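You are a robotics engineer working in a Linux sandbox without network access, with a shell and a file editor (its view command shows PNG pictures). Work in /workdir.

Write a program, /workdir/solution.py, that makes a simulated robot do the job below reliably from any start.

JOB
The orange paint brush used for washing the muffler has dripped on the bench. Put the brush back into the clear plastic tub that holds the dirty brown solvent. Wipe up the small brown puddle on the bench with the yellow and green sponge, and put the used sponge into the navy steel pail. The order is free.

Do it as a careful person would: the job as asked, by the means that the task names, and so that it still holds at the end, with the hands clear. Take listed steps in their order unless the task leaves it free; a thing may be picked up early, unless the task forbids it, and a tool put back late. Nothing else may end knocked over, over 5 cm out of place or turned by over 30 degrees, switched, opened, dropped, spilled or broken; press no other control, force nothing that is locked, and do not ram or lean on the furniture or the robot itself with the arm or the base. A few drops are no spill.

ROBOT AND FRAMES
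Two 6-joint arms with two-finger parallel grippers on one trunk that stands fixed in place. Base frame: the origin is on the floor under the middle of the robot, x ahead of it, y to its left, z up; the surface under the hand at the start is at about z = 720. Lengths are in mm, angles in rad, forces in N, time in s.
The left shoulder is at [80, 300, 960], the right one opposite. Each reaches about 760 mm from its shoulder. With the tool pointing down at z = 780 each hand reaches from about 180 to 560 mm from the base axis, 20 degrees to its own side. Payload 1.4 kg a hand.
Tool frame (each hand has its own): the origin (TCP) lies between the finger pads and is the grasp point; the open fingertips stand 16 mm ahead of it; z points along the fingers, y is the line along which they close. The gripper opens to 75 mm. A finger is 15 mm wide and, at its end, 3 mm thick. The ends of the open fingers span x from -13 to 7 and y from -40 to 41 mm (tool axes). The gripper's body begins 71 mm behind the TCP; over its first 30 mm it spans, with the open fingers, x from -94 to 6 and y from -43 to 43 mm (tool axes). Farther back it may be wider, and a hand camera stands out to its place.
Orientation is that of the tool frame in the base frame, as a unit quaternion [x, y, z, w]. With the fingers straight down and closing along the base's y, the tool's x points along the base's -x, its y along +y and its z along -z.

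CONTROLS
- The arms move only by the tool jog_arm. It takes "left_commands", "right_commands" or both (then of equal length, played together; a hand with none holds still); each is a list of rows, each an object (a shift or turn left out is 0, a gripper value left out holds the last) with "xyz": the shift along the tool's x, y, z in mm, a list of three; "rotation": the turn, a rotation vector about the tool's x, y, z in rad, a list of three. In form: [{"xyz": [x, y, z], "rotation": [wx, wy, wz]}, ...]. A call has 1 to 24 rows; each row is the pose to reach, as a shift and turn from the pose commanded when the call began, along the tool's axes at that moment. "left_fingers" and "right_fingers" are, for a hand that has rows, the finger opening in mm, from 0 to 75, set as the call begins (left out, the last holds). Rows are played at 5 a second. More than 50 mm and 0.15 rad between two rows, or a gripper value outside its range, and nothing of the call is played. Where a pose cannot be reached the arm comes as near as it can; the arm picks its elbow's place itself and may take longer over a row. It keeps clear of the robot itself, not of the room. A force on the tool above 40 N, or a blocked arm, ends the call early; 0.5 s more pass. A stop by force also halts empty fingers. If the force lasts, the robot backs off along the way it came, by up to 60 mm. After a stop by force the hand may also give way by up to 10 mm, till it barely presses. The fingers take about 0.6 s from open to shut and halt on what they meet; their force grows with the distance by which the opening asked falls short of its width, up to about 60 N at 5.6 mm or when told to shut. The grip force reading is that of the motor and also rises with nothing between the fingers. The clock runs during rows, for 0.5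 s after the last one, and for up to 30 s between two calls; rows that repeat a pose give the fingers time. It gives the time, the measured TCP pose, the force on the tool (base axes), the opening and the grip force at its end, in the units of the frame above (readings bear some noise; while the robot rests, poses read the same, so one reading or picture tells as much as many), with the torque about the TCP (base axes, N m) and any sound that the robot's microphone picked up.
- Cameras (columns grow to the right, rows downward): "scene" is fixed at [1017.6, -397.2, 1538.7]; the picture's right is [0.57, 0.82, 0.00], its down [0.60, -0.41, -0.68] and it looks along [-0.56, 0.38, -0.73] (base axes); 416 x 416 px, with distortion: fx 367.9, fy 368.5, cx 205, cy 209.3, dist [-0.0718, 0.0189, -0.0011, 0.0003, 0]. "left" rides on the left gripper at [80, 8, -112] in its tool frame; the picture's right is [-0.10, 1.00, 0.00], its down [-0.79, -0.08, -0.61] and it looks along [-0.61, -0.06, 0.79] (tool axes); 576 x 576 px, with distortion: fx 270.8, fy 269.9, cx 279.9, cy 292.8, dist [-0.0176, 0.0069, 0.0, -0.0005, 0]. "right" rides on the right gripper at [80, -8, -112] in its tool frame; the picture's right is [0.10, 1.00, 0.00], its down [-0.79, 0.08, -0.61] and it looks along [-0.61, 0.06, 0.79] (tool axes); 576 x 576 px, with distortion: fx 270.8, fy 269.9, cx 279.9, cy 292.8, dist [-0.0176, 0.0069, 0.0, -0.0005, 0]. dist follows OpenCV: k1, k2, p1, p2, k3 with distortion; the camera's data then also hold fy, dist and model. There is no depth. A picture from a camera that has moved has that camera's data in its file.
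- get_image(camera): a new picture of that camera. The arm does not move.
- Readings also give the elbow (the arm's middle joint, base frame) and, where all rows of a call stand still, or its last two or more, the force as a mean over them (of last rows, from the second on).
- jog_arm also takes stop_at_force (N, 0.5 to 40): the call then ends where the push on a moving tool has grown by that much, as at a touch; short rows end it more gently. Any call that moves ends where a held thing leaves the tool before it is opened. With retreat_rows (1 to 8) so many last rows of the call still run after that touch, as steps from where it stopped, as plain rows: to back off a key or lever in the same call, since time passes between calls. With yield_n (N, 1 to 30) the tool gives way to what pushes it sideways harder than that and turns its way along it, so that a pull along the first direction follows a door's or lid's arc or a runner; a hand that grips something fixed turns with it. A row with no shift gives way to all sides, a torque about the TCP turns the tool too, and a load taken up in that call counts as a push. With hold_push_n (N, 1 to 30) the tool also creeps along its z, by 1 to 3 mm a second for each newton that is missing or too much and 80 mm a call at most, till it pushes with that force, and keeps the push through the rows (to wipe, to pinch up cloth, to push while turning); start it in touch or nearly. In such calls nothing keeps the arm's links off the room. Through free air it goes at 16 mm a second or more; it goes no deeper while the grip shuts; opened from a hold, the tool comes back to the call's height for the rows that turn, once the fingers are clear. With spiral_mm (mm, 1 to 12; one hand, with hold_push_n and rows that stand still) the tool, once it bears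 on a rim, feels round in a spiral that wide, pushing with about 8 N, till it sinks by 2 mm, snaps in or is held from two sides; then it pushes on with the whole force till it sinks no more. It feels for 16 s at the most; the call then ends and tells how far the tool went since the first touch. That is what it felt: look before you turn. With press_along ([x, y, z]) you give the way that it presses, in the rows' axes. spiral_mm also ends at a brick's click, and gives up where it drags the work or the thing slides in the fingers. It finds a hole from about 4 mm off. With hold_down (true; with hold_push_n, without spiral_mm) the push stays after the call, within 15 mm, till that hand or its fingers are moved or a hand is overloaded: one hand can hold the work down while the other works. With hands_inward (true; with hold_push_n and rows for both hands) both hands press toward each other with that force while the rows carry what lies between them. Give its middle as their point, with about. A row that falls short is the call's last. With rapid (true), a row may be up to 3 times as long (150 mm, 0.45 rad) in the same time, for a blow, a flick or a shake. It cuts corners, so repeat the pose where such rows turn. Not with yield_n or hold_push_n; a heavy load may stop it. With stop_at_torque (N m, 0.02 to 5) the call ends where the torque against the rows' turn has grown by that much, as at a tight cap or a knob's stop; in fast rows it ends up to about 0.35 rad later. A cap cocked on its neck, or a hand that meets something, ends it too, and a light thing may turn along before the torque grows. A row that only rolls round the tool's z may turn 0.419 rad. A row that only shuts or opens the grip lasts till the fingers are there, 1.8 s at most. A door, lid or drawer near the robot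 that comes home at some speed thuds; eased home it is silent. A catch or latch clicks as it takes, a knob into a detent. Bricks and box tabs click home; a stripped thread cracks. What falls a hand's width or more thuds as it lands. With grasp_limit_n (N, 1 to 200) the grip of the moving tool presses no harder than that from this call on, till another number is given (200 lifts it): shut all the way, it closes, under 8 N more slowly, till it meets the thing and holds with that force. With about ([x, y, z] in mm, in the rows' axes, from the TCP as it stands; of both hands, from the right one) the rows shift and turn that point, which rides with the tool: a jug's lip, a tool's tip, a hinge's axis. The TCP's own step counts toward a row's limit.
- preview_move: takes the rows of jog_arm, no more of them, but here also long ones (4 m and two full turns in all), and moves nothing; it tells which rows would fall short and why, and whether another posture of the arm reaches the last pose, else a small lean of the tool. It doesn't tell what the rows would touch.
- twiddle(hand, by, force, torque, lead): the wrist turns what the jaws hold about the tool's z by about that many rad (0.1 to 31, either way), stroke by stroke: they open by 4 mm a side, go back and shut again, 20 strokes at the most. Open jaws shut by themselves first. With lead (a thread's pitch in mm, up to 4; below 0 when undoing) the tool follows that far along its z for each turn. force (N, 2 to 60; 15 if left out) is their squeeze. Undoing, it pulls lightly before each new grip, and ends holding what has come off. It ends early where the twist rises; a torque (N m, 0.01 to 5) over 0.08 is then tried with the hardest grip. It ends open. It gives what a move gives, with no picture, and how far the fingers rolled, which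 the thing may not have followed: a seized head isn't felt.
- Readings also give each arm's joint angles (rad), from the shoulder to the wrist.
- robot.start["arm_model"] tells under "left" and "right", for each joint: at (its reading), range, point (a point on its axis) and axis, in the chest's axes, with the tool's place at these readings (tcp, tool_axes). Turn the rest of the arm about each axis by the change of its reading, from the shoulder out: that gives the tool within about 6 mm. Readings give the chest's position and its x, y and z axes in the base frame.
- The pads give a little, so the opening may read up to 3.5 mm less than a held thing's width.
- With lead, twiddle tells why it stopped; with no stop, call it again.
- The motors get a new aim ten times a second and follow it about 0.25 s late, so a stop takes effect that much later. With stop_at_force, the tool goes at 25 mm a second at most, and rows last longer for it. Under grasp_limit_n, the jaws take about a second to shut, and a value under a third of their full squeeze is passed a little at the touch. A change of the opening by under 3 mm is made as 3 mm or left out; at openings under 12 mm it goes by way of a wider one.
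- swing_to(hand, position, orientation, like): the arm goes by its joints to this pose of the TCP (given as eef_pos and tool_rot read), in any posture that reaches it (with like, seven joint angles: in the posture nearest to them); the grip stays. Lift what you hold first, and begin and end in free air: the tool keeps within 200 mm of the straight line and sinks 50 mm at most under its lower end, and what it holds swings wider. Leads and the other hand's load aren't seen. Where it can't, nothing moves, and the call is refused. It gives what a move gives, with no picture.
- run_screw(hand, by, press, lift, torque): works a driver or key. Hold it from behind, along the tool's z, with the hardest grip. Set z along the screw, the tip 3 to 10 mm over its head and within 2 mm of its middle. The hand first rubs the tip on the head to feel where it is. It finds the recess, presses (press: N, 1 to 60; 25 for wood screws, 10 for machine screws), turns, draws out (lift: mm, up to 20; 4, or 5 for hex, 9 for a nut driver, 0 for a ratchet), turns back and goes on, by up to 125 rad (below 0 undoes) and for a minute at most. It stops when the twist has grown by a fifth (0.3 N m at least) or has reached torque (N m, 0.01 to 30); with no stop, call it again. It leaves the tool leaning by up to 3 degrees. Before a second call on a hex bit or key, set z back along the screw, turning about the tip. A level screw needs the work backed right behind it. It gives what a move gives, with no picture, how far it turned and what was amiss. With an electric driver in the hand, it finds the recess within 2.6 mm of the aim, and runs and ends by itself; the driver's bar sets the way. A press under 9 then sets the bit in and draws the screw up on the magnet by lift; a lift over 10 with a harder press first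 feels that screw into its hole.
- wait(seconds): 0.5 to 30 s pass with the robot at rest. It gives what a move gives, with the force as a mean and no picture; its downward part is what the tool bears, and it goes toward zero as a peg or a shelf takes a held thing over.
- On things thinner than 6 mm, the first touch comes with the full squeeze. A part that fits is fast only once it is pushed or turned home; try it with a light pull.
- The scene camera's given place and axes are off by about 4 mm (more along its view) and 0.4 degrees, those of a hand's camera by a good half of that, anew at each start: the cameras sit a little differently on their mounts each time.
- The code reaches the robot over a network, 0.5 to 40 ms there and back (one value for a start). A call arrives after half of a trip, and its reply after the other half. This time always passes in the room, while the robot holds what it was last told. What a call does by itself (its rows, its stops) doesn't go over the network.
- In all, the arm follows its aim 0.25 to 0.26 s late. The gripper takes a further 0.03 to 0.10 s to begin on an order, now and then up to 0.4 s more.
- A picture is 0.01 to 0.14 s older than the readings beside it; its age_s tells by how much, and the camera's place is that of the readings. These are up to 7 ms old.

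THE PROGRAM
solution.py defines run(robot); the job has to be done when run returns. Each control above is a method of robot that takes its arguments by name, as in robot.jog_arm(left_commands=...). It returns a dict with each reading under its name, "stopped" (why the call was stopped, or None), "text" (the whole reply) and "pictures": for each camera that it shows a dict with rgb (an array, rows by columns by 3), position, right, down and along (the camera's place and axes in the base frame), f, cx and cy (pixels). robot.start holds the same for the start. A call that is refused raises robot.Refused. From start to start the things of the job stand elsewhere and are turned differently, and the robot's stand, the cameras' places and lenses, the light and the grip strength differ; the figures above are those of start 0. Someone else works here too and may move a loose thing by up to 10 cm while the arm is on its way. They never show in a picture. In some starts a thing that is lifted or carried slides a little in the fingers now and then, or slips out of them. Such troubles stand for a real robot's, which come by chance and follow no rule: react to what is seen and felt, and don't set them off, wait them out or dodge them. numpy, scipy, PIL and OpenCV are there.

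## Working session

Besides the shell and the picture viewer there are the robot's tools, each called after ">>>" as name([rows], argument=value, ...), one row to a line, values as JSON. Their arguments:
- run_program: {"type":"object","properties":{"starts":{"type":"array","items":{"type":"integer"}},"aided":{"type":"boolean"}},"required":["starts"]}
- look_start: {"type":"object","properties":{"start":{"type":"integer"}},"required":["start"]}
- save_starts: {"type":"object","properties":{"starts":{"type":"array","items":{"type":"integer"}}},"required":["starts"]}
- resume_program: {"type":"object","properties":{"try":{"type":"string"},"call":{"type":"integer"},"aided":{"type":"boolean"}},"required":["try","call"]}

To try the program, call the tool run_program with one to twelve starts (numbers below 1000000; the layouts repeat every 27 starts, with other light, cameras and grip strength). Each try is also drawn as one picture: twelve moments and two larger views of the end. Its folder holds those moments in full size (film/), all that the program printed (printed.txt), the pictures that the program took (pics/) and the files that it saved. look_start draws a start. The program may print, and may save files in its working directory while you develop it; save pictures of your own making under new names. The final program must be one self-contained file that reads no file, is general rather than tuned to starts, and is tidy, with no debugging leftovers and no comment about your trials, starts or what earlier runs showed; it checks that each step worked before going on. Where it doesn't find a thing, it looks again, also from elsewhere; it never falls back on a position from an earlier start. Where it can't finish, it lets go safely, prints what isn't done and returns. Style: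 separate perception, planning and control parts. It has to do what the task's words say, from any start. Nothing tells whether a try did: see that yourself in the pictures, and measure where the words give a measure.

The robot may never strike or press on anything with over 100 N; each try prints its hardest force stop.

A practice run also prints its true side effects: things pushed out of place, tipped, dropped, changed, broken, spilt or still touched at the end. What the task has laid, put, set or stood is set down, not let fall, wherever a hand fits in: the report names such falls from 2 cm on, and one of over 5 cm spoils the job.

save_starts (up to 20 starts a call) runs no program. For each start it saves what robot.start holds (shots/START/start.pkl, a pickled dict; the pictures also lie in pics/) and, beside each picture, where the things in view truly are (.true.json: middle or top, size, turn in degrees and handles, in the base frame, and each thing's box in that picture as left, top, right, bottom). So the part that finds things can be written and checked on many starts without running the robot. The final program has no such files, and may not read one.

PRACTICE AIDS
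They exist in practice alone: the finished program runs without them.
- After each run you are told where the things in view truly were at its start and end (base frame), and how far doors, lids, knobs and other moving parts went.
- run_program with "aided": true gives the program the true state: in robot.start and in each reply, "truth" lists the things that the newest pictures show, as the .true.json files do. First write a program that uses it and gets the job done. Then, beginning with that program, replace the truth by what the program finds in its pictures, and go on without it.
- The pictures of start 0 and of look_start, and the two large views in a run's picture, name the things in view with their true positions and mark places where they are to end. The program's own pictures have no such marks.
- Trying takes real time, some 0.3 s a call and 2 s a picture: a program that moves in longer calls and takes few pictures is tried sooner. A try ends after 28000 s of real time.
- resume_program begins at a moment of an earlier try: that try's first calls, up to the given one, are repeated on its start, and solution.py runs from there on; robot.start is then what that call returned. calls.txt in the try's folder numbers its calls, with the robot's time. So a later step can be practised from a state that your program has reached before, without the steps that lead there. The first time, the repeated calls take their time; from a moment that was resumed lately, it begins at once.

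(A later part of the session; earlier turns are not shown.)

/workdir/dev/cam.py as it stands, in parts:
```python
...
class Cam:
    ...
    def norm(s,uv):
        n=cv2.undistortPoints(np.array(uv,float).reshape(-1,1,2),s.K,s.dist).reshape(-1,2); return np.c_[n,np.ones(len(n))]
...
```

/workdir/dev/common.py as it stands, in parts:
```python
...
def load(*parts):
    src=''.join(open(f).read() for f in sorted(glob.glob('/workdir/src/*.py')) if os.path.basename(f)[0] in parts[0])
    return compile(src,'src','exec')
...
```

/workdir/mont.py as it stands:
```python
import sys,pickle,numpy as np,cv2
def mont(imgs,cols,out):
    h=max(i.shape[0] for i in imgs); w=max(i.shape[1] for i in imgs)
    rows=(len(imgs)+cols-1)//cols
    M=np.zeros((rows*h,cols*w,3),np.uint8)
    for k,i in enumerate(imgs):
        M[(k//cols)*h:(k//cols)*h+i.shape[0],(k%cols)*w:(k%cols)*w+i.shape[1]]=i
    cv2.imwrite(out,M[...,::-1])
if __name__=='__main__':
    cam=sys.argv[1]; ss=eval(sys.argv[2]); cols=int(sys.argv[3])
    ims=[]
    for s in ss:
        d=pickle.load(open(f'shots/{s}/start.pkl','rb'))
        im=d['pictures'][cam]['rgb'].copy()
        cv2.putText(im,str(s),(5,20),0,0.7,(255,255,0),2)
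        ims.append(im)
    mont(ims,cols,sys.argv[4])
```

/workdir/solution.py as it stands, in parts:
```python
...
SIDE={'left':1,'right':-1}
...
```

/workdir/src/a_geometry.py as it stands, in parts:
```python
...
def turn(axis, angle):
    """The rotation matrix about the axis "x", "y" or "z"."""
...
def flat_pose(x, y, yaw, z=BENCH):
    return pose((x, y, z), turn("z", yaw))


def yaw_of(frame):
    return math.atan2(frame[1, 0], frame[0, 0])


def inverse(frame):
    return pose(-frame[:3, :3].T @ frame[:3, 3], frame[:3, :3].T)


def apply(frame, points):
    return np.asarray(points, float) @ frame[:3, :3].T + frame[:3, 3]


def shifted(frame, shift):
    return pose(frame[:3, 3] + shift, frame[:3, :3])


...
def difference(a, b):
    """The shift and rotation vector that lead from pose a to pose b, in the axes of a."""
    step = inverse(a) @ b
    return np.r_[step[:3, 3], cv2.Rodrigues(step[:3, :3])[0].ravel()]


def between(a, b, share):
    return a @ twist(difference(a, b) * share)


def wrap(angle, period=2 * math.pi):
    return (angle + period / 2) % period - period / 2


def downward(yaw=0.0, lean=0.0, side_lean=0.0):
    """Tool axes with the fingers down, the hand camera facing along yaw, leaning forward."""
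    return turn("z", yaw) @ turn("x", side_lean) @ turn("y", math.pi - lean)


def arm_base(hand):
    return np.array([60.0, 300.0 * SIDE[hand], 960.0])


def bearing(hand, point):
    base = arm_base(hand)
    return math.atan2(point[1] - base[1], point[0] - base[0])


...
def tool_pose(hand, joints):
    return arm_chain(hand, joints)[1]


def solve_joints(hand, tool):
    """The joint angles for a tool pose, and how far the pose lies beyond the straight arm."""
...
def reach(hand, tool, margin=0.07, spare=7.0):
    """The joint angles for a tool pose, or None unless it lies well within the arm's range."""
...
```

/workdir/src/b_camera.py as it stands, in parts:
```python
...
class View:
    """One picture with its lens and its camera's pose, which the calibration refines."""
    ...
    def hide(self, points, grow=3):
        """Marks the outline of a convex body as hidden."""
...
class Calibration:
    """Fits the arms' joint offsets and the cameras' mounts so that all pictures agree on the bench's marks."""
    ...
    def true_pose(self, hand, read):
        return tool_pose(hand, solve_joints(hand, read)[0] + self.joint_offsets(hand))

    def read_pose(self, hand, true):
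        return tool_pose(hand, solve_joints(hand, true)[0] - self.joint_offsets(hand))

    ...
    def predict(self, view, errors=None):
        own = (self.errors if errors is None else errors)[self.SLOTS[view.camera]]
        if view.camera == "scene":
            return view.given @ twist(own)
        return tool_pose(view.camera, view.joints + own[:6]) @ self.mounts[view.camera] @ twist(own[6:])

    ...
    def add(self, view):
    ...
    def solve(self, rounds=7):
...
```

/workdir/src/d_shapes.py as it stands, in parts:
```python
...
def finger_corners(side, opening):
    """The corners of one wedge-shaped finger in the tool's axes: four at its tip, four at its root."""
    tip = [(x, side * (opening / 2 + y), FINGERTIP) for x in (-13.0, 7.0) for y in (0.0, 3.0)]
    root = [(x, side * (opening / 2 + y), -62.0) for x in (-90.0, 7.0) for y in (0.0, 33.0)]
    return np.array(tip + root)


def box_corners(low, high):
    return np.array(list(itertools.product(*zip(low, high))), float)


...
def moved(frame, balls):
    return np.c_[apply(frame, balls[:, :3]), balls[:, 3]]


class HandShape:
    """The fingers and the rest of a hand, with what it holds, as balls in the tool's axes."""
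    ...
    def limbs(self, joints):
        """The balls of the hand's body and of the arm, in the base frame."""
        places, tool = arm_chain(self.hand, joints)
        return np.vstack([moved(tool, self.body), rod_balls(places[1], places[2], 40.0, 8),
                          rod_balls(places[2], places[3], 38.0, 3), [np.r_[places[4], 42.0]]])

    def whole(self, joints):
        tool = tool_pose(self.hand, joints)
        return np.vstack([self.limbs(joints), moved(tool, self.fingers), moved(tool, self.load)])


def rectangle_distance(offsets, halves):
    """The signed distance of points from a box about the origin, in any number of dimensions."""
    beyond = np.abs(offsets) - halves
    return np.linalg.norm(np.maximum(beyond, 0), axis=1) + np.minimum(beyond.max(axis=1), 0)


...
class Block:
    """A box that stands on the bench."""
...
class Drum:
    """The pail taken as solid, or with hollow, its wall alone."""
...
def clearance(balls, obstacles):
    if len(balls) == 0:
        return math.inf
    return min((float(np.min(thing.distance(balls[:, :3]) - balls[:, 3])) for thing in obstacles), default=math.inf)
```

View /workdir/v/a.png

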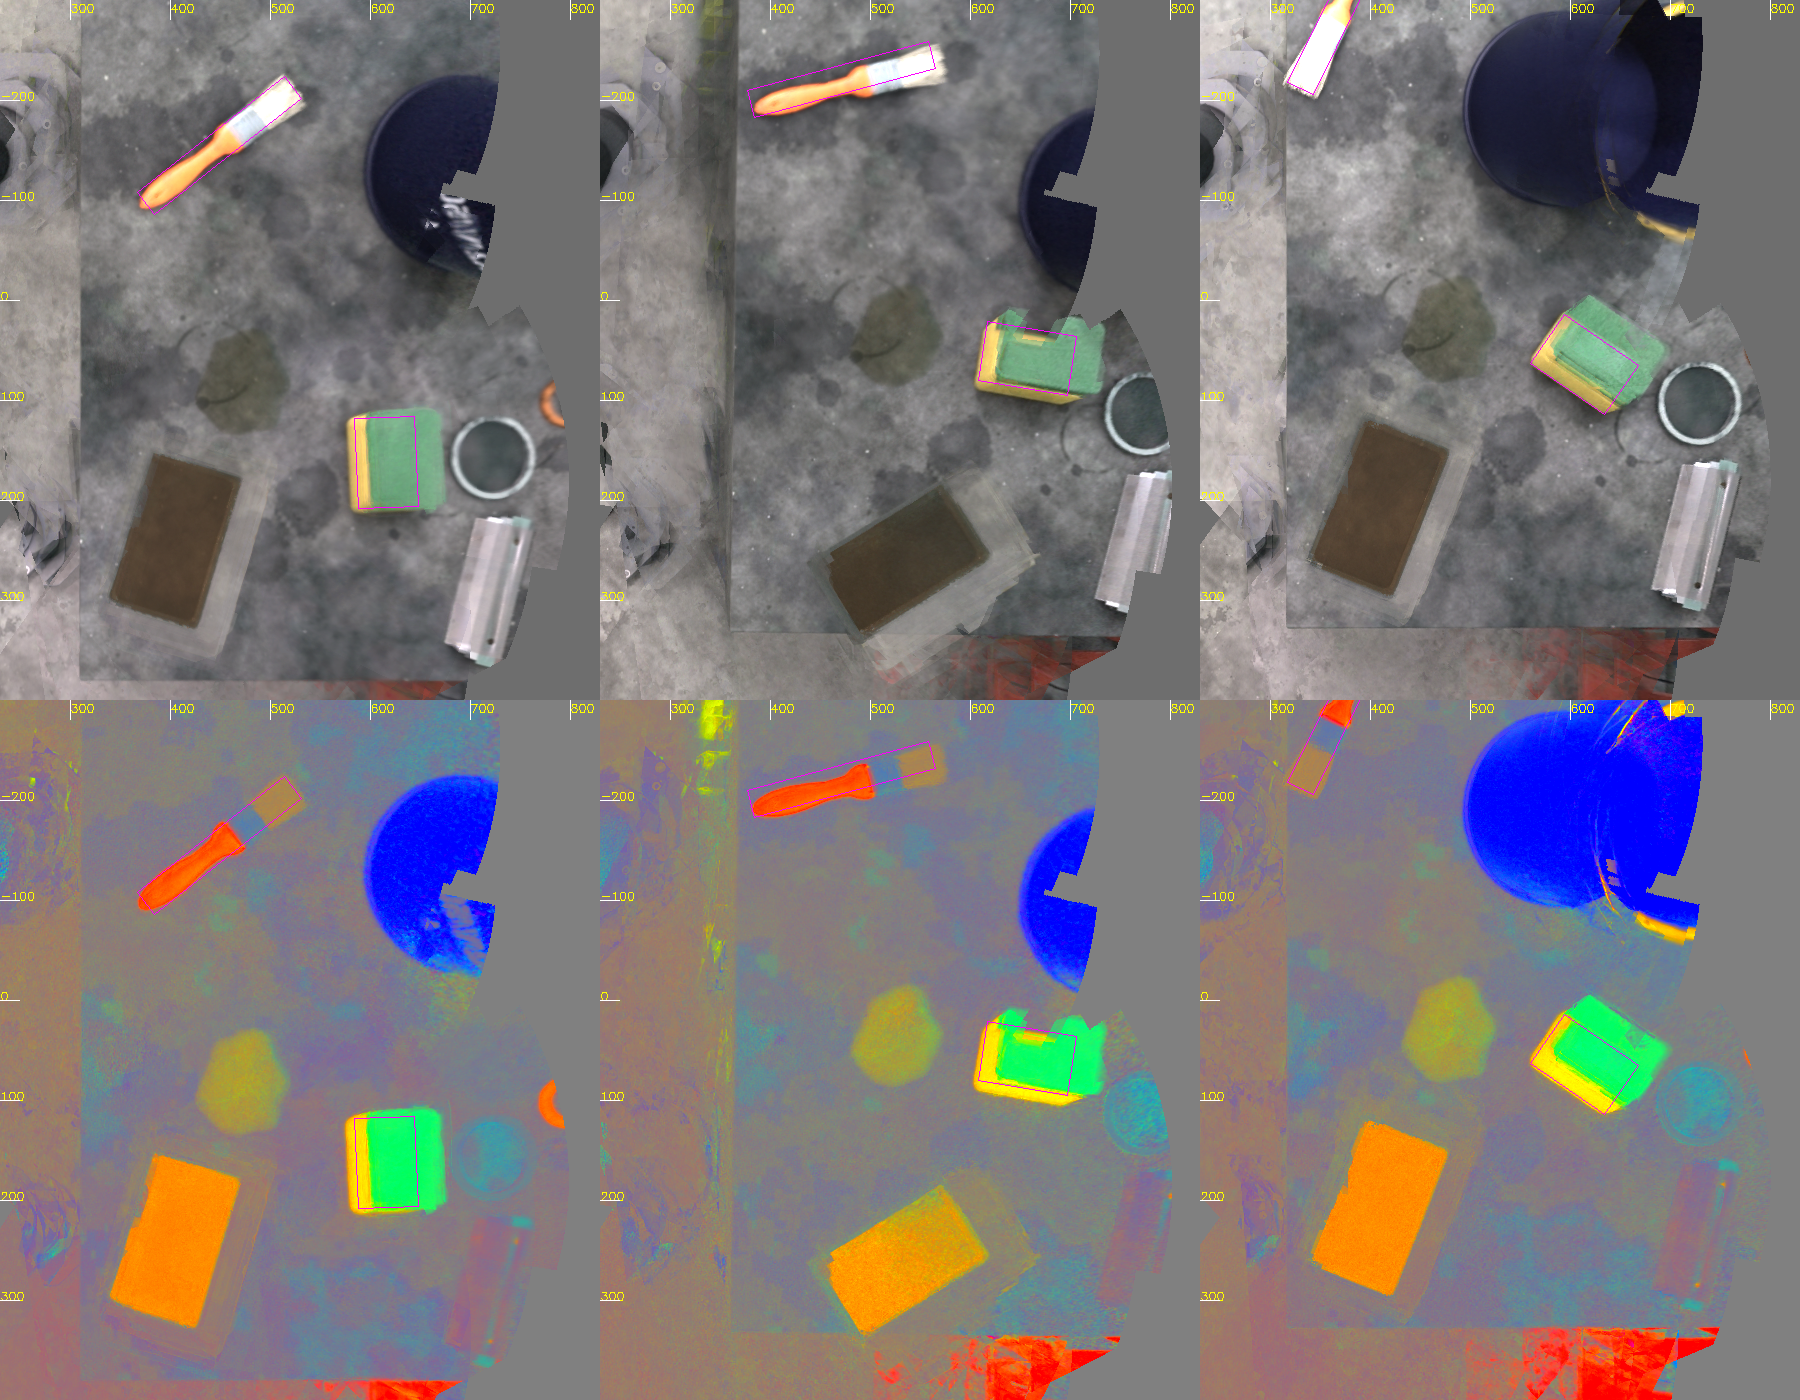

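```bash
cd /workdir; cat >> src/d_shapes.py <<'E'
class Chest:
    """The robot's own cross bar."""

    @staticmethod
    def distance(points):
        return rectangle_distance(points - (0.0, 0.0, 870.0), (110.0, 400.0, 50.0))


def joint_steps(start, goal, step=0.05):
    return np.linspace(start, goal, int(np.max(np.abs(goal - start) / (1, 1, 1, 1.5, 1.5, 3)) / step) + 2)


def plan_route(shape, start, goal, obstacles):
    """Joint waypoints from start to goal that keep the arm clear, or None."""
    ends = min(clearance(shape.whole(joints), obstacles) for joints in (start, goal))
    needed = min(25.0, ends - 4.0)

    def free(a, b):
        return all(clearance(shape.whole(joints), obstacles) >= needed for joints in joint_steps(a, b)[1:-1])

    def raised(joints, lift, fold):
        return np.clip(joints + (0, -lift, fold, 0, 0, 0), JOINT_LOW + 0.1, JOINT_HIGH - 0.1)

    if free(start, goal):
        return [goal]
    for lift, fold in itertools.product((0.15, 0.3, 0.45, 0.65, 0.9), (0.0, 0.25, -0.25)):
        first, middle, last = (raised(joints, lift, fold) for joints in (start, (start + goal) / 2, goal))
        for stops in ([middle], [first, last]):
            chain = [start] + stops + [goal]
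            if (all(clearance(shape.whole(joints), obstacles) >= needed for joints in stops)
                    and all(free(a, b) for a, b in zip(chain, chain[1:]))):
                return chain[1:]
    return None


E
cat > src/f_control.py <<'E'
# ======================================================================================
# Control: the arms and the cameras
# ======================================================================================

def read_tool(reading, hand):
    return pose(reading[hand + "_eef_pos"], Rotation.from_quat(reading[hand + "_tool_rot"]).as_matrix())


class Arm:
    """One arm. It is given true poses and turns them into the rows that its motors need."""

    MOST_ROWS = 24

    def __init__(self, robot, hand, calibration):
        self.robot, self.hand, self.calibration = robot, hand, calibration
        self.reading = robot.start
        self.command = read_tool(self.reading, hand)
        self.home = solve_joints(hand, self.command)[0]
        self.opening = FULL_OPENING
        self.load = None

    @property
    def pose(self):
        return self.calibration.true_pose(self.hand, read_tool(self.reading, self.hand))

    @property
    def aim(self):
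        return self.calibration.true_pose(self.hand, self.command)

    @property
    def joints(self):
        return solve_joints(self.hand, self.aim)[0]

    @property
    def width(self):
        return float(self.reading[self.hand + "_width"])

    @property
    def shape(self):
        return HandShape(self.hand, max(self.width, self.opening), self.load)

    def play(self, poses, **options):
        """Goes through closely spaced poses. Returns whether it came to their end unstopped."""
        goals = [self.calibration.read_pose(self.hand, tool) for tool in poses]
        for first in range(0, len(goals), self.MOST_ROWS):
            part = goals[first:first + self.MOST_ROWS]
            steps = [difference(self.command, goal) for goal in part]
            rows = [{"xyz": step[:3].tolist(), "rotation": step[3:].tolist()} for step in steps]
            self.reading = self.robot.jog_arm(**{self.hand + "_commands": rows}, **options)
            measured = read_tool(self.reading, self.hand)
            if self.reading["stopped"]:
                self.command = measured
                return False
            self.command = part[-1]
        return True

    def slide(self, *goals, step=20.0, **options):
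        """Goes in straight lines through the goals."""
        poses, last = [], self.aim
        for goal in goals:
            way = difference(last, goal)
            count = int(max(np.linalg.norm(way[:3]) / step, np.linalg.norm(way[3:]) / (step * 0.004))) + 1
            poses += [between(last, goal, share) for share in np.linspace(0, 1, count + 1)[1:]]
            last = goal
        return self.play(poses + [last], **options)

    def swing(self, waypoints):
        """Goes through joint waypoints, more gently with a load."""
        step = 32.0 if self.load is None else 22.0
        chain = [self.joints] + list(waypoints)
        fine = [tool_pose(self.hand, joints) for a, b in zip(chain, chain[1:]) for joints in joint_steps(a, b, 0.006)]
        poses = [self.aim]
        for tool, following in zip(fine, fine[1:]):
            way = difference(poses[-1], following)
            if np.linalg.norm(way[:3]) > step or np.linalg.norm(way[3:]) > step * 0.004:
                poses.append(tool)
        return self.play(poses[1:] + [fine[-1]] * 2)

    def settle(self, goal, tolerance=2.0):
        """Makes up for the distance by which the soft joints come to rest off the goal."""
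        self.slide(goal)
        for _ in range(2):
            if np.linalg.norm(self.pose[:3, 3] - goal[:3, 3]) < tolerance:
                break
            self.command = read_tool(self.reading, self.hand)
            self.slide(goal)

    def fingers(self, opening, force=200.0):
        self.opening = float(opening)
        self.play([self.aim] * 3, grasp_limit_n=force, **{self.hand + "_fingers": self.opening})


class Eyes:
    """Takes pictures and places them by the calibration."""

    def __init__(self, robot):
        self.robot = robot
        first = {camera: View(camera, picture) for camera, picture in robot.start["pictures"].items()}
        self.calibration = Calibration(
            {hand: inverse(read_tool(robot.start, hand)) @ first[hand].given for hand in HANDS})
        self.arms = {hand: Arm(robot, hand, self.calibration) for hand in HANDS}
        self.first = [self._enter(first[camera]) for camera in ("scene",) + HANDS]

    def look(self, camera, calibrate=True):
        view = View(camera, self.robot.get_image(camera=camera)["pictures"][camera])
        return self._enter(view, calibrate)

    def _enter(self, view, calibrate=True):
        if view.camera in HANDS:
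            mount = self.calibration.mounts[view.camera]
            view.joints = solve_joints(view.camera, view.given @ inverse(mount))[0]
            hide_own_hand(view, view.given @ inverse(mount), self.arms[view.camera].width)
        view.pose = self.calibration.predict(view)
        if calibrate:
            self.calibration.add(view)
            self.calibration.solve()
        return view


E
cat >> src/b_camera.py <<'E'
def hide_own_hand(view, tool, width):
    for side in (1, -1):
        view.hide(apply(tool, finger_corners(side, width)), grow=9)
    view.hide(apply(tool, box_corners((-94, -48, -101), (10, 48, -58))), grow=9)
    view.hide(apply(tool, box_corners((-75, -35, -200), (-10, 35, -90))), grow=9)


E
cat > dev/exp.py <<'E'
import pickle
np.set_printoptions(precision=1,suppress=True,linewidth=200)
def say(*a):
    with open('log.txt','a') as f: print(*a,file=f)
def tell(A,tag=''):
    r=A.reading;h=A.hand
    say(tag,h[0],'t',r['time'],'pos',A.pose[:3,3],'err',A.pose[:3,3]-A.aim[:3,3],'F',r[h+'_wrist_force'],'w',r[h+'_width'],'g',r[h+'_grip_force'],(r['stopped'] or '')[:90],[l for l in r['text'].split('\n') if ':' not in l or 'sound' in l or 'push' in l][:2])
def conv(t):
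    n=t['name']; c=t['centre']
    if n=='sponge':
        k=np.array(t['corners'])[:,:2]; e=[k[1]-k[0]+k[2]-k[3],k[2]-k[1]+k[3]-k[0]]; e=max(e,key=np.linalg.norm); return {'sponge':flat_pose(c[0],c[1],math.atan2(e[1],e[0]))}
    if 'brush' in n: return {'brush':flat_pose(c[0],c[1],math.radians(t['yaw']))}
    if 'tub' in n: return {'tub':flat_pose(c[0],c[1],math.radians(t['yaw']+90))}
    if 'pail' in n: return {'pail':flat_pose(c[0],c[1],0)}
    if 'shield' in n: return {'puddle':flat_pose(c[0]-252,c[1]-203,0)}
    return {}
def truths(r):
    T={}
    for t in r['truth']: T.update(conv(t))
    return T
def raw(robot,name):
    r=robot.get_image(camera='scene'); t=[t for t in r['truth'] if name in t['name']]; say('   truth',t); return truths(r)
def obstacles(T): return [Floor,Chest,Drum(T['pail']),Block(T['tub'],TUB_SIZE)]
def go(A,G,T):
    q=solve_joints(A.hand,G)[0]; w=plan_route(A.shape,A.joints,q,obstacles(T)); assert w is not None; return A.swing(w)
def survey(E,T,hands=HANDS):
    for h in hands:
        A=E.arms[h]; s=SIDE[h]
        for p,yaw,lean in (((400,190*s,930),-1.0*s,0.1),((440,60*s,950),0.5*s,0.25),((380,60*s,930),-0.3*s,0.1)):
            G=pose(p,downward(yaw,lean))
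            if reach(h,G) is None: G=pose(p,turn('z',bearing(h,p))@turn('y',-0.25)@downward(yaw-bearing(h,p)))
            go(A,G,T); E.look(h)
        if h=='left' and len(hands)>1 or h=='right': A.swing([A.home])
def plan_sponge(h,T):
    S=T['sponge']; obs=obstacles(T)[1:]; sh=HandShape(h,75); best=None
    for flip,off,lean,side in itertools.product((0,np.pi),(0,-12,12,-24,24),range(-20,55,5),(0,-6,6,-12,12)):
        R=downward(flip,np.radians(lean),np.radians(side))
        G=S@pose(np.array([off,0,11+abs(side)*.5])-R@[-3,0,16],R); q=reach(h,G)
        if q is None: continue
        cost=abs(lean)/10+abs(side)/3+abs(off)/8
        if best and cost>=best[0]: continue
        if clearance(sh.limbs(q),obs+[Floor])<10 or clearance(moved(G,sh.fingers),obs)<5: continue
        best=(cost,G,(off,lean,side))
    say('grasp',best[2]); return best[1]
def hover(h,G,up=60):
    for back in (0,10,20,30,45,60):
        b=bearing(h,G[:3,3]); H=shifted(G,UP*up-back*np.array([math.cos(b),math.sin(b),0]))
        if reach(h,H,0.03,3) is not None: return H
E
cat > dev/e3.py <<'E'
def run(robot):
    T=truths(robot.start); E=Eyes(robot); survey(E,T,['left']); A=E.arms['left']
    G=plan_sponge('left',T); H=hover('left',G); go(A,H,T); E.look('left'); 
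    T.update(raw(robot,'sponge')); G=plan_sponge('left',T); H=hover('left',G)
    A.settle(hover('left',G,40)); E.look('left'); tell(A,'hover')
    A.slide(G,step=8); tell(A,'down'); E.look('left',False)
    A.fingers(0,15); tell(A,'shut'); A.play([A.aim]*5); tell(A); E.look('left',False); raw(robot,'sponge')
    g=inverse(T['sponge'])@A.pose
    A.slide(H); tell(A,'lift'); E.look('left',False); raw(robot,'sponge')
    c=T['puddle'][:2,3]; yaw=yaw_of(g); 
    W=lambda x,y,z: flat_pose(c[0]+x,c[1]+y,-yaw+0.0,BENCH+z)@g
    go(A,W(-20,-60,50),T); tell(A,'over'); E.look('left',False)
    A.slide(W(-20,-60,8),step=10); tell(A,'near')
    for z in (2,-4,-8,-12):
        A.slide(W(-20,-60,z),step=10); tell(A,'z%d'%z)
    raw(robot,'sponge')
    A.slide(W(-20,0,-12),step=10); tell(A,'stroke'); raw(robot,'sponge')
    A.slide(W(-20,50,-12),step=10); tell(A,'stroke'); 
    A.slide(W(-20,50,60)); A.slide(W(-120,0,100)); E.look('left',False); raw(robot,'sponge')
E
cat > build.sh <<'E'
#!/bin/bash
cd /workdir; cat $(ls src/*.py | grep -E "src/[$1]_") "${@:2}" > solution.py
E
chmod +x build.sh; ./build.sh abdf dev/exp.py dev/e3.py
```

```text
(no output)
```

>>> run_program(starts=[7], aided=true)

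```text
start 7: the program ran to its end; ended at 41 s after 38 calls; force stops 0; side effects: sponge is still touched; sponge was laid on the spill, not wiped over it; picture: runs/007_start7/film.png
truly, at the start (base frame, mm): orange paint brush middle [386.0, -115.0, 726.0], turned 1.0 degrees; clear plastic tub middle [462.0, 259.0, 749.0], turned -14.0 degrees; sponge middle [576.0, 59.0, 736.0]; navy steel pail middle [632.0, -188.0, 795.0], turned 51.0 degrees; chrome heat shield middle [675.0, 235.0, 728.0], turned -76.0 degrees; exhaust paint lid middle [675.0, 105.0, 722.0], turned -90.0 degrees; steel parts tray middle [810.0, 245.0, 734.0], turned -88.0 degrees
truly, at the end (base frame, mm): orange paint brush middle [386.0, -115.0, 726.0], turned 1.0 degrees; clear plastic tub middle [462.0, 259.0, 749.0], turned -14.0 degrees; sponge middle [343.0, -80.0, 812.0]; navy steel pail middle [632.0, -188.0, 795.0], turned 51.0 degrees; exhaust paint lid middle [675.0, 105.0, 722.0], turned -90.0 degrees; copper exhaust gasket middle [750.0, 50.0, 722.0], turned -90.0 degrees
```

```bash
cd /workdir; cat runs/007_start7/log.txt; cat > pm.py <<'E'
import sys,glob,cv2,numpy as np
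from mont import mont
run=sys.argv[1]; run=glob.glob(f'runs/{run}*')[0] if not run.startswith('runs') else run
fs=sorted(glob.glob(run+'/pics/*.png'))
pat=sys.argv[2]; fs=[f for f in fs if any(p in f.split('/')[-1] for p in pat.split(','))]
if len(sys.argv)>3: fs=eval('fs['+sys.argv[3]+']')
S=int(sys.argv[4]) if len(sys.argv)>4 else 400
ims=[]
for f in fs:
    im=cv2.resize(cv2.imread(f)[...,::-1],(S,S),interpolation=cv2.INTER_AREA); im=(255*(im/255.)**.75).astype(np.uint8).copy(); cv2.putText(im,f.split('/')[-1][:-4],(4,14),0,.5,(255,255,0),1); ims.append(im)
mont(ims,min(len(ims),1600//S),'v/a.png'); print(len(ims))
E
python3 pm.py 007 left -7: 
```

```text
grasp (0, 20, 0)
   truth [{'name': 'sponge', 'centre': [576.0, 59.0, 736.0], 'corners': [[622.0, 87.0, 723.0], [533.0, 91.0, 723.0], [530.0, 31.0, 723.0], [619.0, 27.0, 737.0]], 'top_z': 752.0}]
grasp (0, 20, 0)
hover l t 14.8 pos [568.1  58.5 783. ] err [ 0.4 -0.7 -1.5] F [-5.5, 4.0, 0.8] w 75.0 g 0.0  []
down l t 16.8 pos [569.   58.  748.1] err [ 1.3 -1.4  3.1] F [-2.0, 1.7, 1.1] w 75.0 g 0.0  []
shut l t 21.1 pos [570.6  58.3 744.3] err [ 2.9 -1.1 -0.7] F [10.3, -5.7, 1.3] w 35.6 g 10.1  []
 l t 22.6 pos [570.6  58.3 744.1] err [ 2.9 -1.1 -0.9] F [3.9, -1.9, 1.5] w 35.6 g 9.9  []
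   truth [{'name': 'sponge', 'centre': [577.0, 60.0, 737.0], 'corners': [[621.0, 89.0, 724.0], [538.0, 93.0, 725.0], [534.0, 31.0, 725.0], [618.0, 26.0, 724.0]], 'top_z': 753.0}]
lift l t 24.1 pos [563.   61.5 785.3] err [ -4.7   2.1 -19.7] F [-4.4, 2.7, -2.3] w 35.6 g 9.0  []
   truth [{'name': 'sponge', 'centre': [569.0, 64.0, 774.0], 'corners': [[612.0, 94.0, 761.0], [530.0, 98.0, 765.0], [526.0, 35.0, 764.0], [609.0, 30.0, 760.0]], 'top_z': 794.0}]
over l t 30.0 pos [440.7  -4.  782.8] err [ 32.3  23.1 -11.3] F [5.7, -3.3, -1.3] w 35.6 g 9.5  []
near l t 31.7 pos [444.1  -4.  754.4] err [35.7 23.1  2.3] F [-0.3, -0.5, 1.7] w 35.6 g 8.6  []
z2 l t 32.6 pos [444.7  -4.9 751.2] err [36.3 22.2  5.1] F [-1.0, 0.4, 2.6] w 35.6 g 8.9  []
z-4 l t 33.6 pos [445.9  -4.  747.5] err [37.5 23.1  7.4] F [0.2, 0.4, 1.9] w 35.6 g 8.9  []
z-8 l t 34.5 pos [446.5  -3.8 746.5] err [38.1 23.3 10.4] F [-0.9, 1.4, 3.7] w 35.6 g 9.3  []
z-12 l t 35.4 pos [447.2  -4.  744.7] err [38.8 23.  12.6] F [0.8, -0.5, 4.9] w 35.6 g 9.7  []
   truth [{'name': 'sponge', 'centre': [435.0, -4.0, 737.0], 'corners': [[485.0, -15.0, 725.0], [460.0, 42.0, 729.0], [384.0, 9.0, 725.0], [407.0, -49.0, 748.0]], 'top_z': 756.0}]
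stroke l t 36.1 pos [447.1  -4.  744.6] err [ 38.7 -36.9  12.5] F [-0.3, -0.1, 4.3] w 35.6 g 9.6  []
   truth [{'name': 'sponge', 'centre': [435.0, -4.0, 737.0], 'corners': [[485.0, -15.0, 725.0], [460.0, 42.0, 729.0], [384.0, 9.0, 725.0], [407.0, -49.0, 748.0]], 'top_z': 756.0}]
stroke l t 37.4 pos [444.3   3.3 742.9] err [ 36.  -79.7  10.8] F [8.8, -8.2, 2.3] w 35.6 g 10.5  []
   truth [{'name': 'sponge', 'centre': [343.0, -80.0, 812.0], 'corners': [[393.0, -91.0, 803.0], [368.0, -33.0, 809.0], [293.0, -66.0, 797.0], [314.0, -126.0, 816.0]], 'top_z': 835.0}]
7
```

View /workdir/v/a.png

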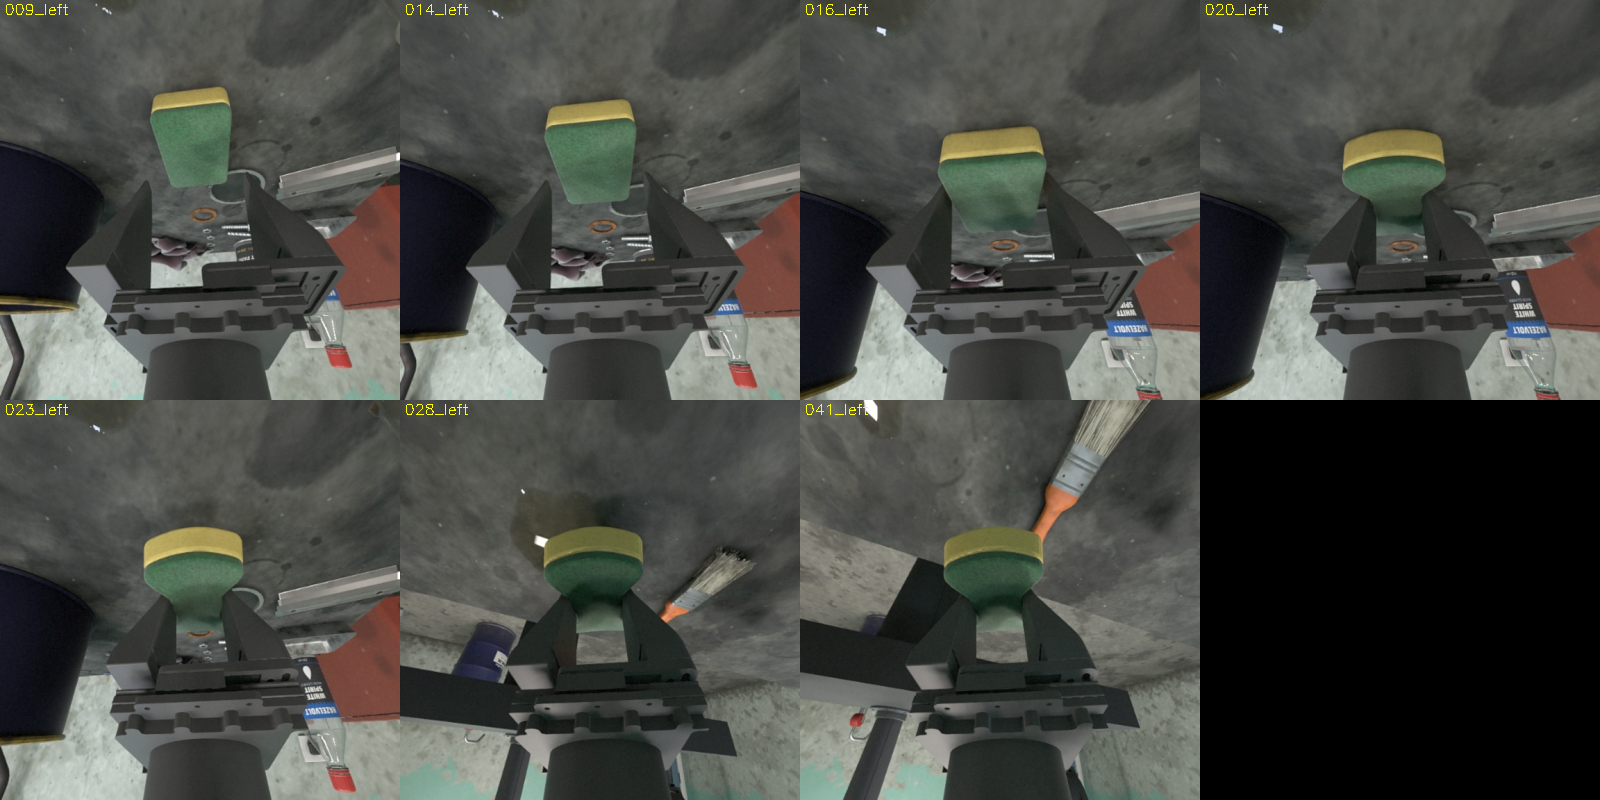

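```bash
cd /workdir; python3 - <<'E'
s=open('dev/exp.py').read()
s=s.replace("[l for l in r['text'].split('\\n') if ':' not in l or 'sound' in l or 'push' in l][:2]","[l for l in r['text'].split('\\n') if not l.startswith(('time:','left_','right_','chest','stopped')) and 'joints allow' not in l],'q',np.round(r[h+'_joint angles'],2).tolist() if 0 else ''")
open('dev/exp.py','w').write(s)
E
cat > dev/e3.py <<'E'
def run(robot):
    T=truths(robot.start); E=Eyes(robot); survey(E,T,['left']); A=E.arms['left']
    G=plan_sponge('left',T); H=hover('left',G); go(A,H,T); tell(A,'H'); E.look('left'); 
    T.update(raw(robot,'sponge')); G=plan_sponge('left',T); H=hover('left',G)
    A.settle(hover('left',G,40)); E.look('left'); tell(A,'hover')
    A.slide(G,step=8); tell(A,'down')
    A.fingers(0,15); tell(A,'shut')
    g=inverse(T['sponge'])@A.pose
    A.slide(H); tell(A,'lift'); say(solve_joints('left',A.command),A.reading['left_joint angles']); A.play([A.aim]*5); tell(A,'still')
    c=T['puddle'][:2,3]; yaw=wrap(yaw_of(g)-np.pi); 
    W=lambda x,y,z: flat_pose(c[0]+x,c[1]+y,-yaw+0.0,BENCH+z)@g
    go(A,W(-20,-60,50),T); tell(A,'over')
    A.slide(W(-20,-60,8),step=10); tell(A,'near')
    for z in (2,-4,-8,-12):
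        A.slide(W(-20,-60,z),step=10); tell(A,'z%d'%z)
    raw(robot,'sponge'); E.look('left',False)
    A.slide(W(-20,0,-12),step=10); tell(A,'stroke'); raw(robot,'sponge'); E.look('left',False)
    A.slide(W(-20,50,-12),step=10); tell(A,'stroke'); 
    A.slide(W(-20,50,60)); A.slide(W(20,0,100)); E.look('left',False); raw(robot,'sponge')
E
./build.sh abdf dev/exp.py dev/e3.py
```

```text
(no output)
```

>>> run_program(starts=[7], aided=true)

```text
start 7: the program ran to its end; ended at 40 s after 33 calls; force stops 0; side effects: sponge is still touched; picture: runs/008_start7/film.png
truly, at the start (base frame, mm): orange paint brush middle [386.0, -115.0, 726.0], turned 1.0 degrees; clear plastic tub middle [462.0, 259.0, 749.0], turned -14.0 degrees; sponge middle [576.0, 59.0, 736.0]; navy steel pail middle [632.0, -188.0, 795.0], turned 51.0 degrees; chrome heat shield middle [675.0, 235.0, 728.0], turned -76.0 degrees; exhaust paint lid middle [675.0, 105.0, 722.0], turned -90.0 degrees; steel parts tray middle [810.0, 245.0, 734.0], turned -88.0 degrees
truly, at the end (base frame, mm): orange paint brush middle [386.0, -115.0, 726.0], turned 1.0 degrees; clear plastic tub middle [462.0, 259.0, 749.0], turned -14.0 degrees; sponge middle [444.0, 36.0, 834.0]; navy steel pail middle [632.0, -188.0, 795.0], turned 51.0 degrees; exhaust paint lid middle [675.0, 105.0, 722.0], turned -90.0 degrees; chrome heat shield middle [675.0, 235.0, 728.0], turned -76.0 degrees; copper exhaust gasket middle [750.0, 50.0, 722.0], turned -90.0 degrees; bolt middle [800.0, 110.0, 729.0], turned -93.0 degrees; nut middle [810.0, 50.0, 724.0], turned -70.0 degrees; bolt middle [840.0, 120.0, 729.0], turned -103.0 degrees; nut middle [850.0, 55.0, 724.0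], turned -66.0 degrees; steel parts tray middle [810.0, 245.0, 734.0], turned -88.0 degrees
```

```bash
cd /workdir; cat runs/008_start7/log.txt;python3 pm.py 008 left,scene -6: 530
```

```text
grasp (0, 20, 0)
H l t 11.7 pos [566.3  58.7 809. ] err [-1.4 -0.7  4. ] F [-0.3, -0.6, 0.7] w 75.0 g 0.0  [] q 
   truth [{'name': 'sponge', 'centre': [576.0, 59.0, 736.0], 'corners': [[622.0, 87.0, 723.0], [533.0, 91.0, 723.0], [530.0, 31.0, 723.0], [619.0, 27.0, 737.0]], 'top_z': 752.0}]
grasp (0, 20, 0)
hover l t 14.7 pos [567.5  59.8 782.7] err [-0.3  0.1 -2. ] F [-5.4, 4.0, 0.2] w 75.0 g 0.0  [] q 
down l t 16.7 pos [569.8  58.3 749.6] err [ 2.1 -1.1  4.6] F [-2.6, 2.0, 0.9] w 75.0 g 0.0  [] q 
shut l t 21.4 pos [571.8  57.4 749. ] err [ 4. -2.  4.] F [-5.7, 3.6, 0.8] w 33.6 g 9.3  [] q 
lift l t 23.5 pos [566.6  60.  792.5] err [ -1.1   0.6 -12.5] F [3.1, -2.4, -0.5] w 32.4 g 9.4  [] q 
(array([-0.5,  1.3,  0.5,  1.1,  0.2, -0.4]), -4.8259439204648515) [0.466, 1.297, 0.0, 0.504, 1.047, 1.737, 0.358]
still l t 25.0 pos [566.7  60.  792.6] err [ -1.    0.6 -12.4] F [3.8, -2.0, -0.5] w 32.4 g 9.5  [] q 
over l t 27.1 pos [398.5 -30.2 791. ] err [-0.3 -0.5 -8. ] F [3.1, -3.6, -1.1] w 32.4 g 9.8  [] q 
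near l t 28.8 pos [400.8 -33.  760.2] err [ 2.  -3.3  3.2] F [-2.4, 1.9, 1.4] w 32.4 g 9.2  [] q 
z2 l t 29.8 pos [400.8 -33.6 753.8] err [ 2.  -3.9  2.8] F [-1.3, 1.7, 1.6] w 32.4 g 9.5  [] q 
z-4 l t 30.7 pos [401.9 -34.6 751.5] err [ 3.  -4.9  6.5] F [-1.6, 0.5, 2.7] w 32.4 g 9.8  [] q 
z-8 l t 31.6 pos [402.3 -34.7 749.7] err [ 3.4 -5.   8.7] F [-1.0, 1.8, 4.4] w 32.4 g 10.2  [] q 
z-12 l t 32.5 pos [402.8 -34.6 747.8] err [ 3.9 -4.8 10.8] F [-1.6, 0.9, 4.6] w 32.6 g 9.6  [] q 
   truth [{'name': 'sponge', 'centre': [408.0, -30.0, 737.0], 'corners': [[451.0, -61.0, 724.0], [450.0, 3.0, 725.0], [368.0, 2.0, 726.0], [367.0, -61.0, 725.0]], 'top_z': 754.0}]
stroke l t 34.6 pos [410.9   8.  745.5] err [ 12.1 -22.2   8.5] F [2.7, -5.0, 1.7] w 32.6 g 10.6  [] q 
   truth [{'name': 'sponge', 'centre': [416.0, 9.0, 737.0], 'corners': [[458.0, -25.0, 728.0], [460.0, 39.0, 749.0], [375.0, 39.0, 748.0], [376.0, -23.0, 726.0]], 'top_z': 756.0}]
stroke l t 36.6 pos [412.4  58.1 744.6] err [ 13.6 -22.1   7.5] F [1.8, -3.4, 1.8] w 32.6 g 10.1  [] q 
   truth [{'name': 'sponge', 'centre': [444.0, 36.0, 834.0], 'corners': [[486.0, 4.0, 823.0], [486.0, 68.0, 822.0], [404.0, 68.0, 823.0], [404.0, 4.0, 823.0]], 'top_z': 854.0}]
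6
```

View /workdir/v/a.png

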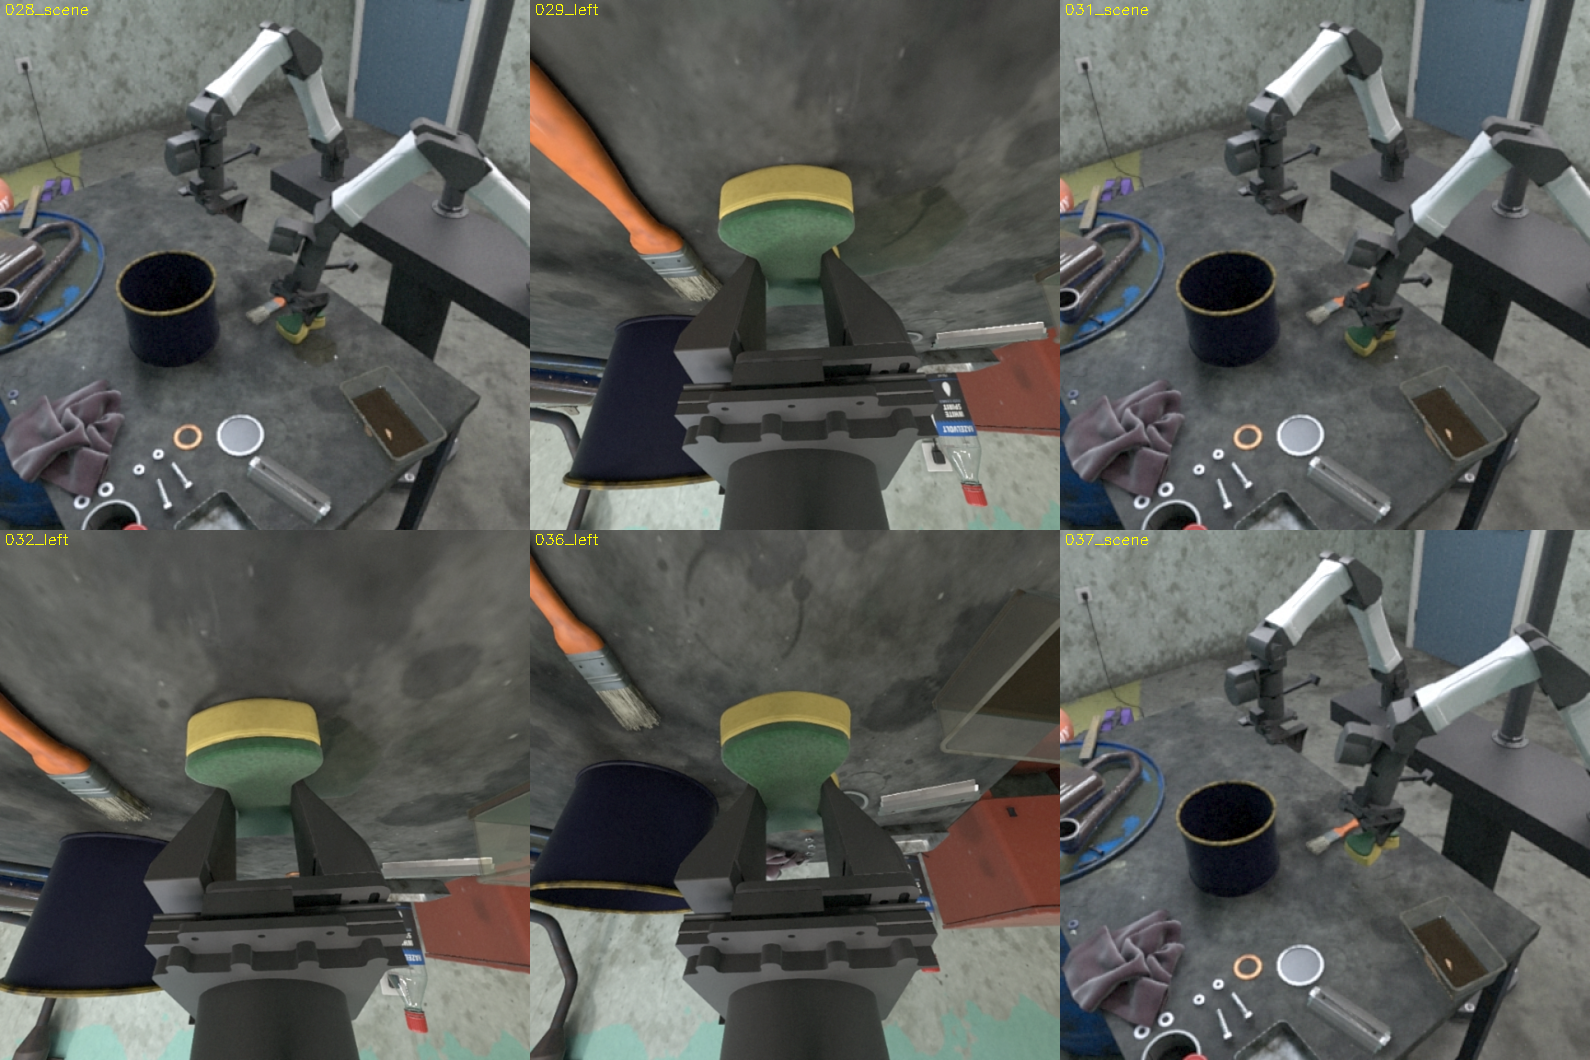

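```bash
cd /workdir; cat > dev/e4.py <<'E'
def run(robot):
    T=truths(robot.start); E=Eyes(robot); survey(E,T,['left']); A=E.arms['left']
    S=T['sponge']; b=bearing('left',S[:3,3]); d=np.array([math.cos(b),math.sin(b),0])
    if np.linalg.norm(S[:2,3]-arm_base('left')[:2])>600:
        A.fingers(0)
        for lean in range(0,60,5):
            R=downward(b,np.radians(lean)); tip=S[:3,3]+UP*32-d*0
            G=pose(tip-R@[-3,0,16],R)
            if reach('left',G,spare=12) is not None: break
        say('lean',lean)
        go(A,shifted(G,UP*35-d*5),T); tell(A,'H'); E.look('left')
        A.settle(shifted(G,UP*12)); tell(A,'near')
        for z in (0,-8,-16,-24):
            A.slide(shifted(G,UP*z),step=8); tell(A,'z%d'%z)
        E.look('left',False); raw(robot,'sponge')
        for back in (40,80):
            A.slide(shifted(G,UP*z-d*back),step=8); tell(A,'back%d'%back);  E.look('left',False); raw(robot,'sponge')
        A.slide(shifted(A.pose,UP*60)); E.look('left',False); raw(robot,'sponge')
        return
    G=plan_sponge('left',T); H=hover('left',G); go(A,H,T); E.look('left'); 
    T.update(raw(robot,'sponge')); G=plan_sponge('left',T); H=hover('left',G)
    A.settle(hover('left',G,40)); A.settle(G); tell(A,'down')
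    A.fingers(0,15); tell(A,'shut')
    A.slide(H); P=T['pail'][:3,3]; b=bearing('left',P); d=np.array([math.cos(b),math.sin(b),0])
    G=pose(P+UP*250-d*25,downward(b,1.3)); say(solve_joints('left',G))
    go(A,G,T); tell(A,'over'); raw(robot,'sponge'); A.fingers(75); tell(A,'open'); A.swing([A.home]); raw(robot,'sponge')
E
./build.sh abdf dev/exp.py dev/e4.py
```

```text
(no output)
```

>>> run_program(starts=[16,23], aided=true)

```text
start 16: the program ran to its end; ended at 33 s after 22 calls; force stops 0; side effects: sponge was dropped, not set down; sponge was laid on the spill, not wiped over it; sponge was let fall 20 cm into its place; picture: runs/009_start16/film.png
truly, at the start (base frame, mm): orange paint brush middle [305.0, -137.0, 726.0], turned -91.0 degrees; clear plastic tub middle [353.0, 209.0, 749.0], turned 116.0 degrees; sponge middle [546.0, 131.0, 736.0]; navy steel pail middle [544.0, -184.0, 795.0], turned -173.0 degrees; chrome heat shield middle [675.0, 235.0, 728.0], turned -76.0 degrees; exhaust paint lid middle [675.0, 105.0, 722.0], turned -90.0 degrees; steel parts tray middle [810.0, 245.0, 734.0], turned -88.0 degrees
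truly, at the end (base frame, mm): orange paint brush middle [305.0, -137.0, 726.0], turned -91.0 degrees; clear plastic tub middle [353.0, 209.0, 749.0], turned 116.0 degrees; sponge middle [565.0, -208.0, 740.0]; navy steel pail middle [544.0, -184.0, 795.0], turned -173.0 degrees; chrome heat shield middle [675.0, 235.0, 728.0], turned -76.0 degrees; exhaust paint lid middle [675.0, 105.0, 722.0], turned -90.0 degrees; steel parts tray middle [810.0, 245.0, 734.0], turned -88.0 degrees

start 23: the program ran to its end; ended at 27 s after 27 calls; force stops 0; side effects: sponge was laid on the spill, not wiped over it; picture: runs/009_start23/film.png
truly, at the start (base frame, mm): orange paint brush middle [471.0, -197.0, 726.0], turned 57.0 degrees; clear plastic tub middle [482.0, 211.0, 749.0], turned -65.0 degrees; sponge middle [679.0, 8.0, 736.0]; navy steel pail middle [766.0, -256.0, 795.0], turned -80.0 degrees; chrome heat shield middle [775.0, 185.0, 728.0], turned -76.0 degrees
truly, at the end (base frame, mm): orange paint brush middle [471.0, -197.0, 726.0], turned 57.0 degrees; clear plastic tub middle [482.0, 211.0, 749.0], turned -65.0 degrees; sponge middle [622.0, 36.0, 736.0]; navy steel pail middle [766.0, -256.0, 795.0], turned -80.0 degrees; exhaust paint lid middle [775.0, 55.0, 722.0], turned -90.0 degrees; chrome heat shield middle [775.0, 185.0, 728.0], turned -76.0 degrees; copper exhaust gasket middle [850.0, 0.0, 722.0], turned -90.0 degrees; bolt middle [900.0, 60.0, 729.0], turned -93.0 degrees; nut middle [910.0, 0.0, 724.0], turned -70.0 degrees; bolt middle [940.0, 70.0, 729.0], turned -103.0 degrees; steel parts tray middle [910.0, 195.0, 734.0], turned -88.0 degrees; nut middle [950.0, 5.0, 724.0], turned -66.0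 degrees; washer middle [1010.0, 0.0, 721.0], turned -73.0 degrees; open exhaust paint tin middle [1035.0, 100.0, 755.0], turned -90.0 degrees; maroon rag middle [1009.0, -126.0, 736.0], its own corners [[988.0, -86.0, 723.0], [910.0, -210.0, 725.0], [1117.0, -227.0, 696.0], [1037.0, 0.0, 725.0]], 39% lying open; washer middle [1050.0, -5.0, 721.0], turned -95.0 degrees
```

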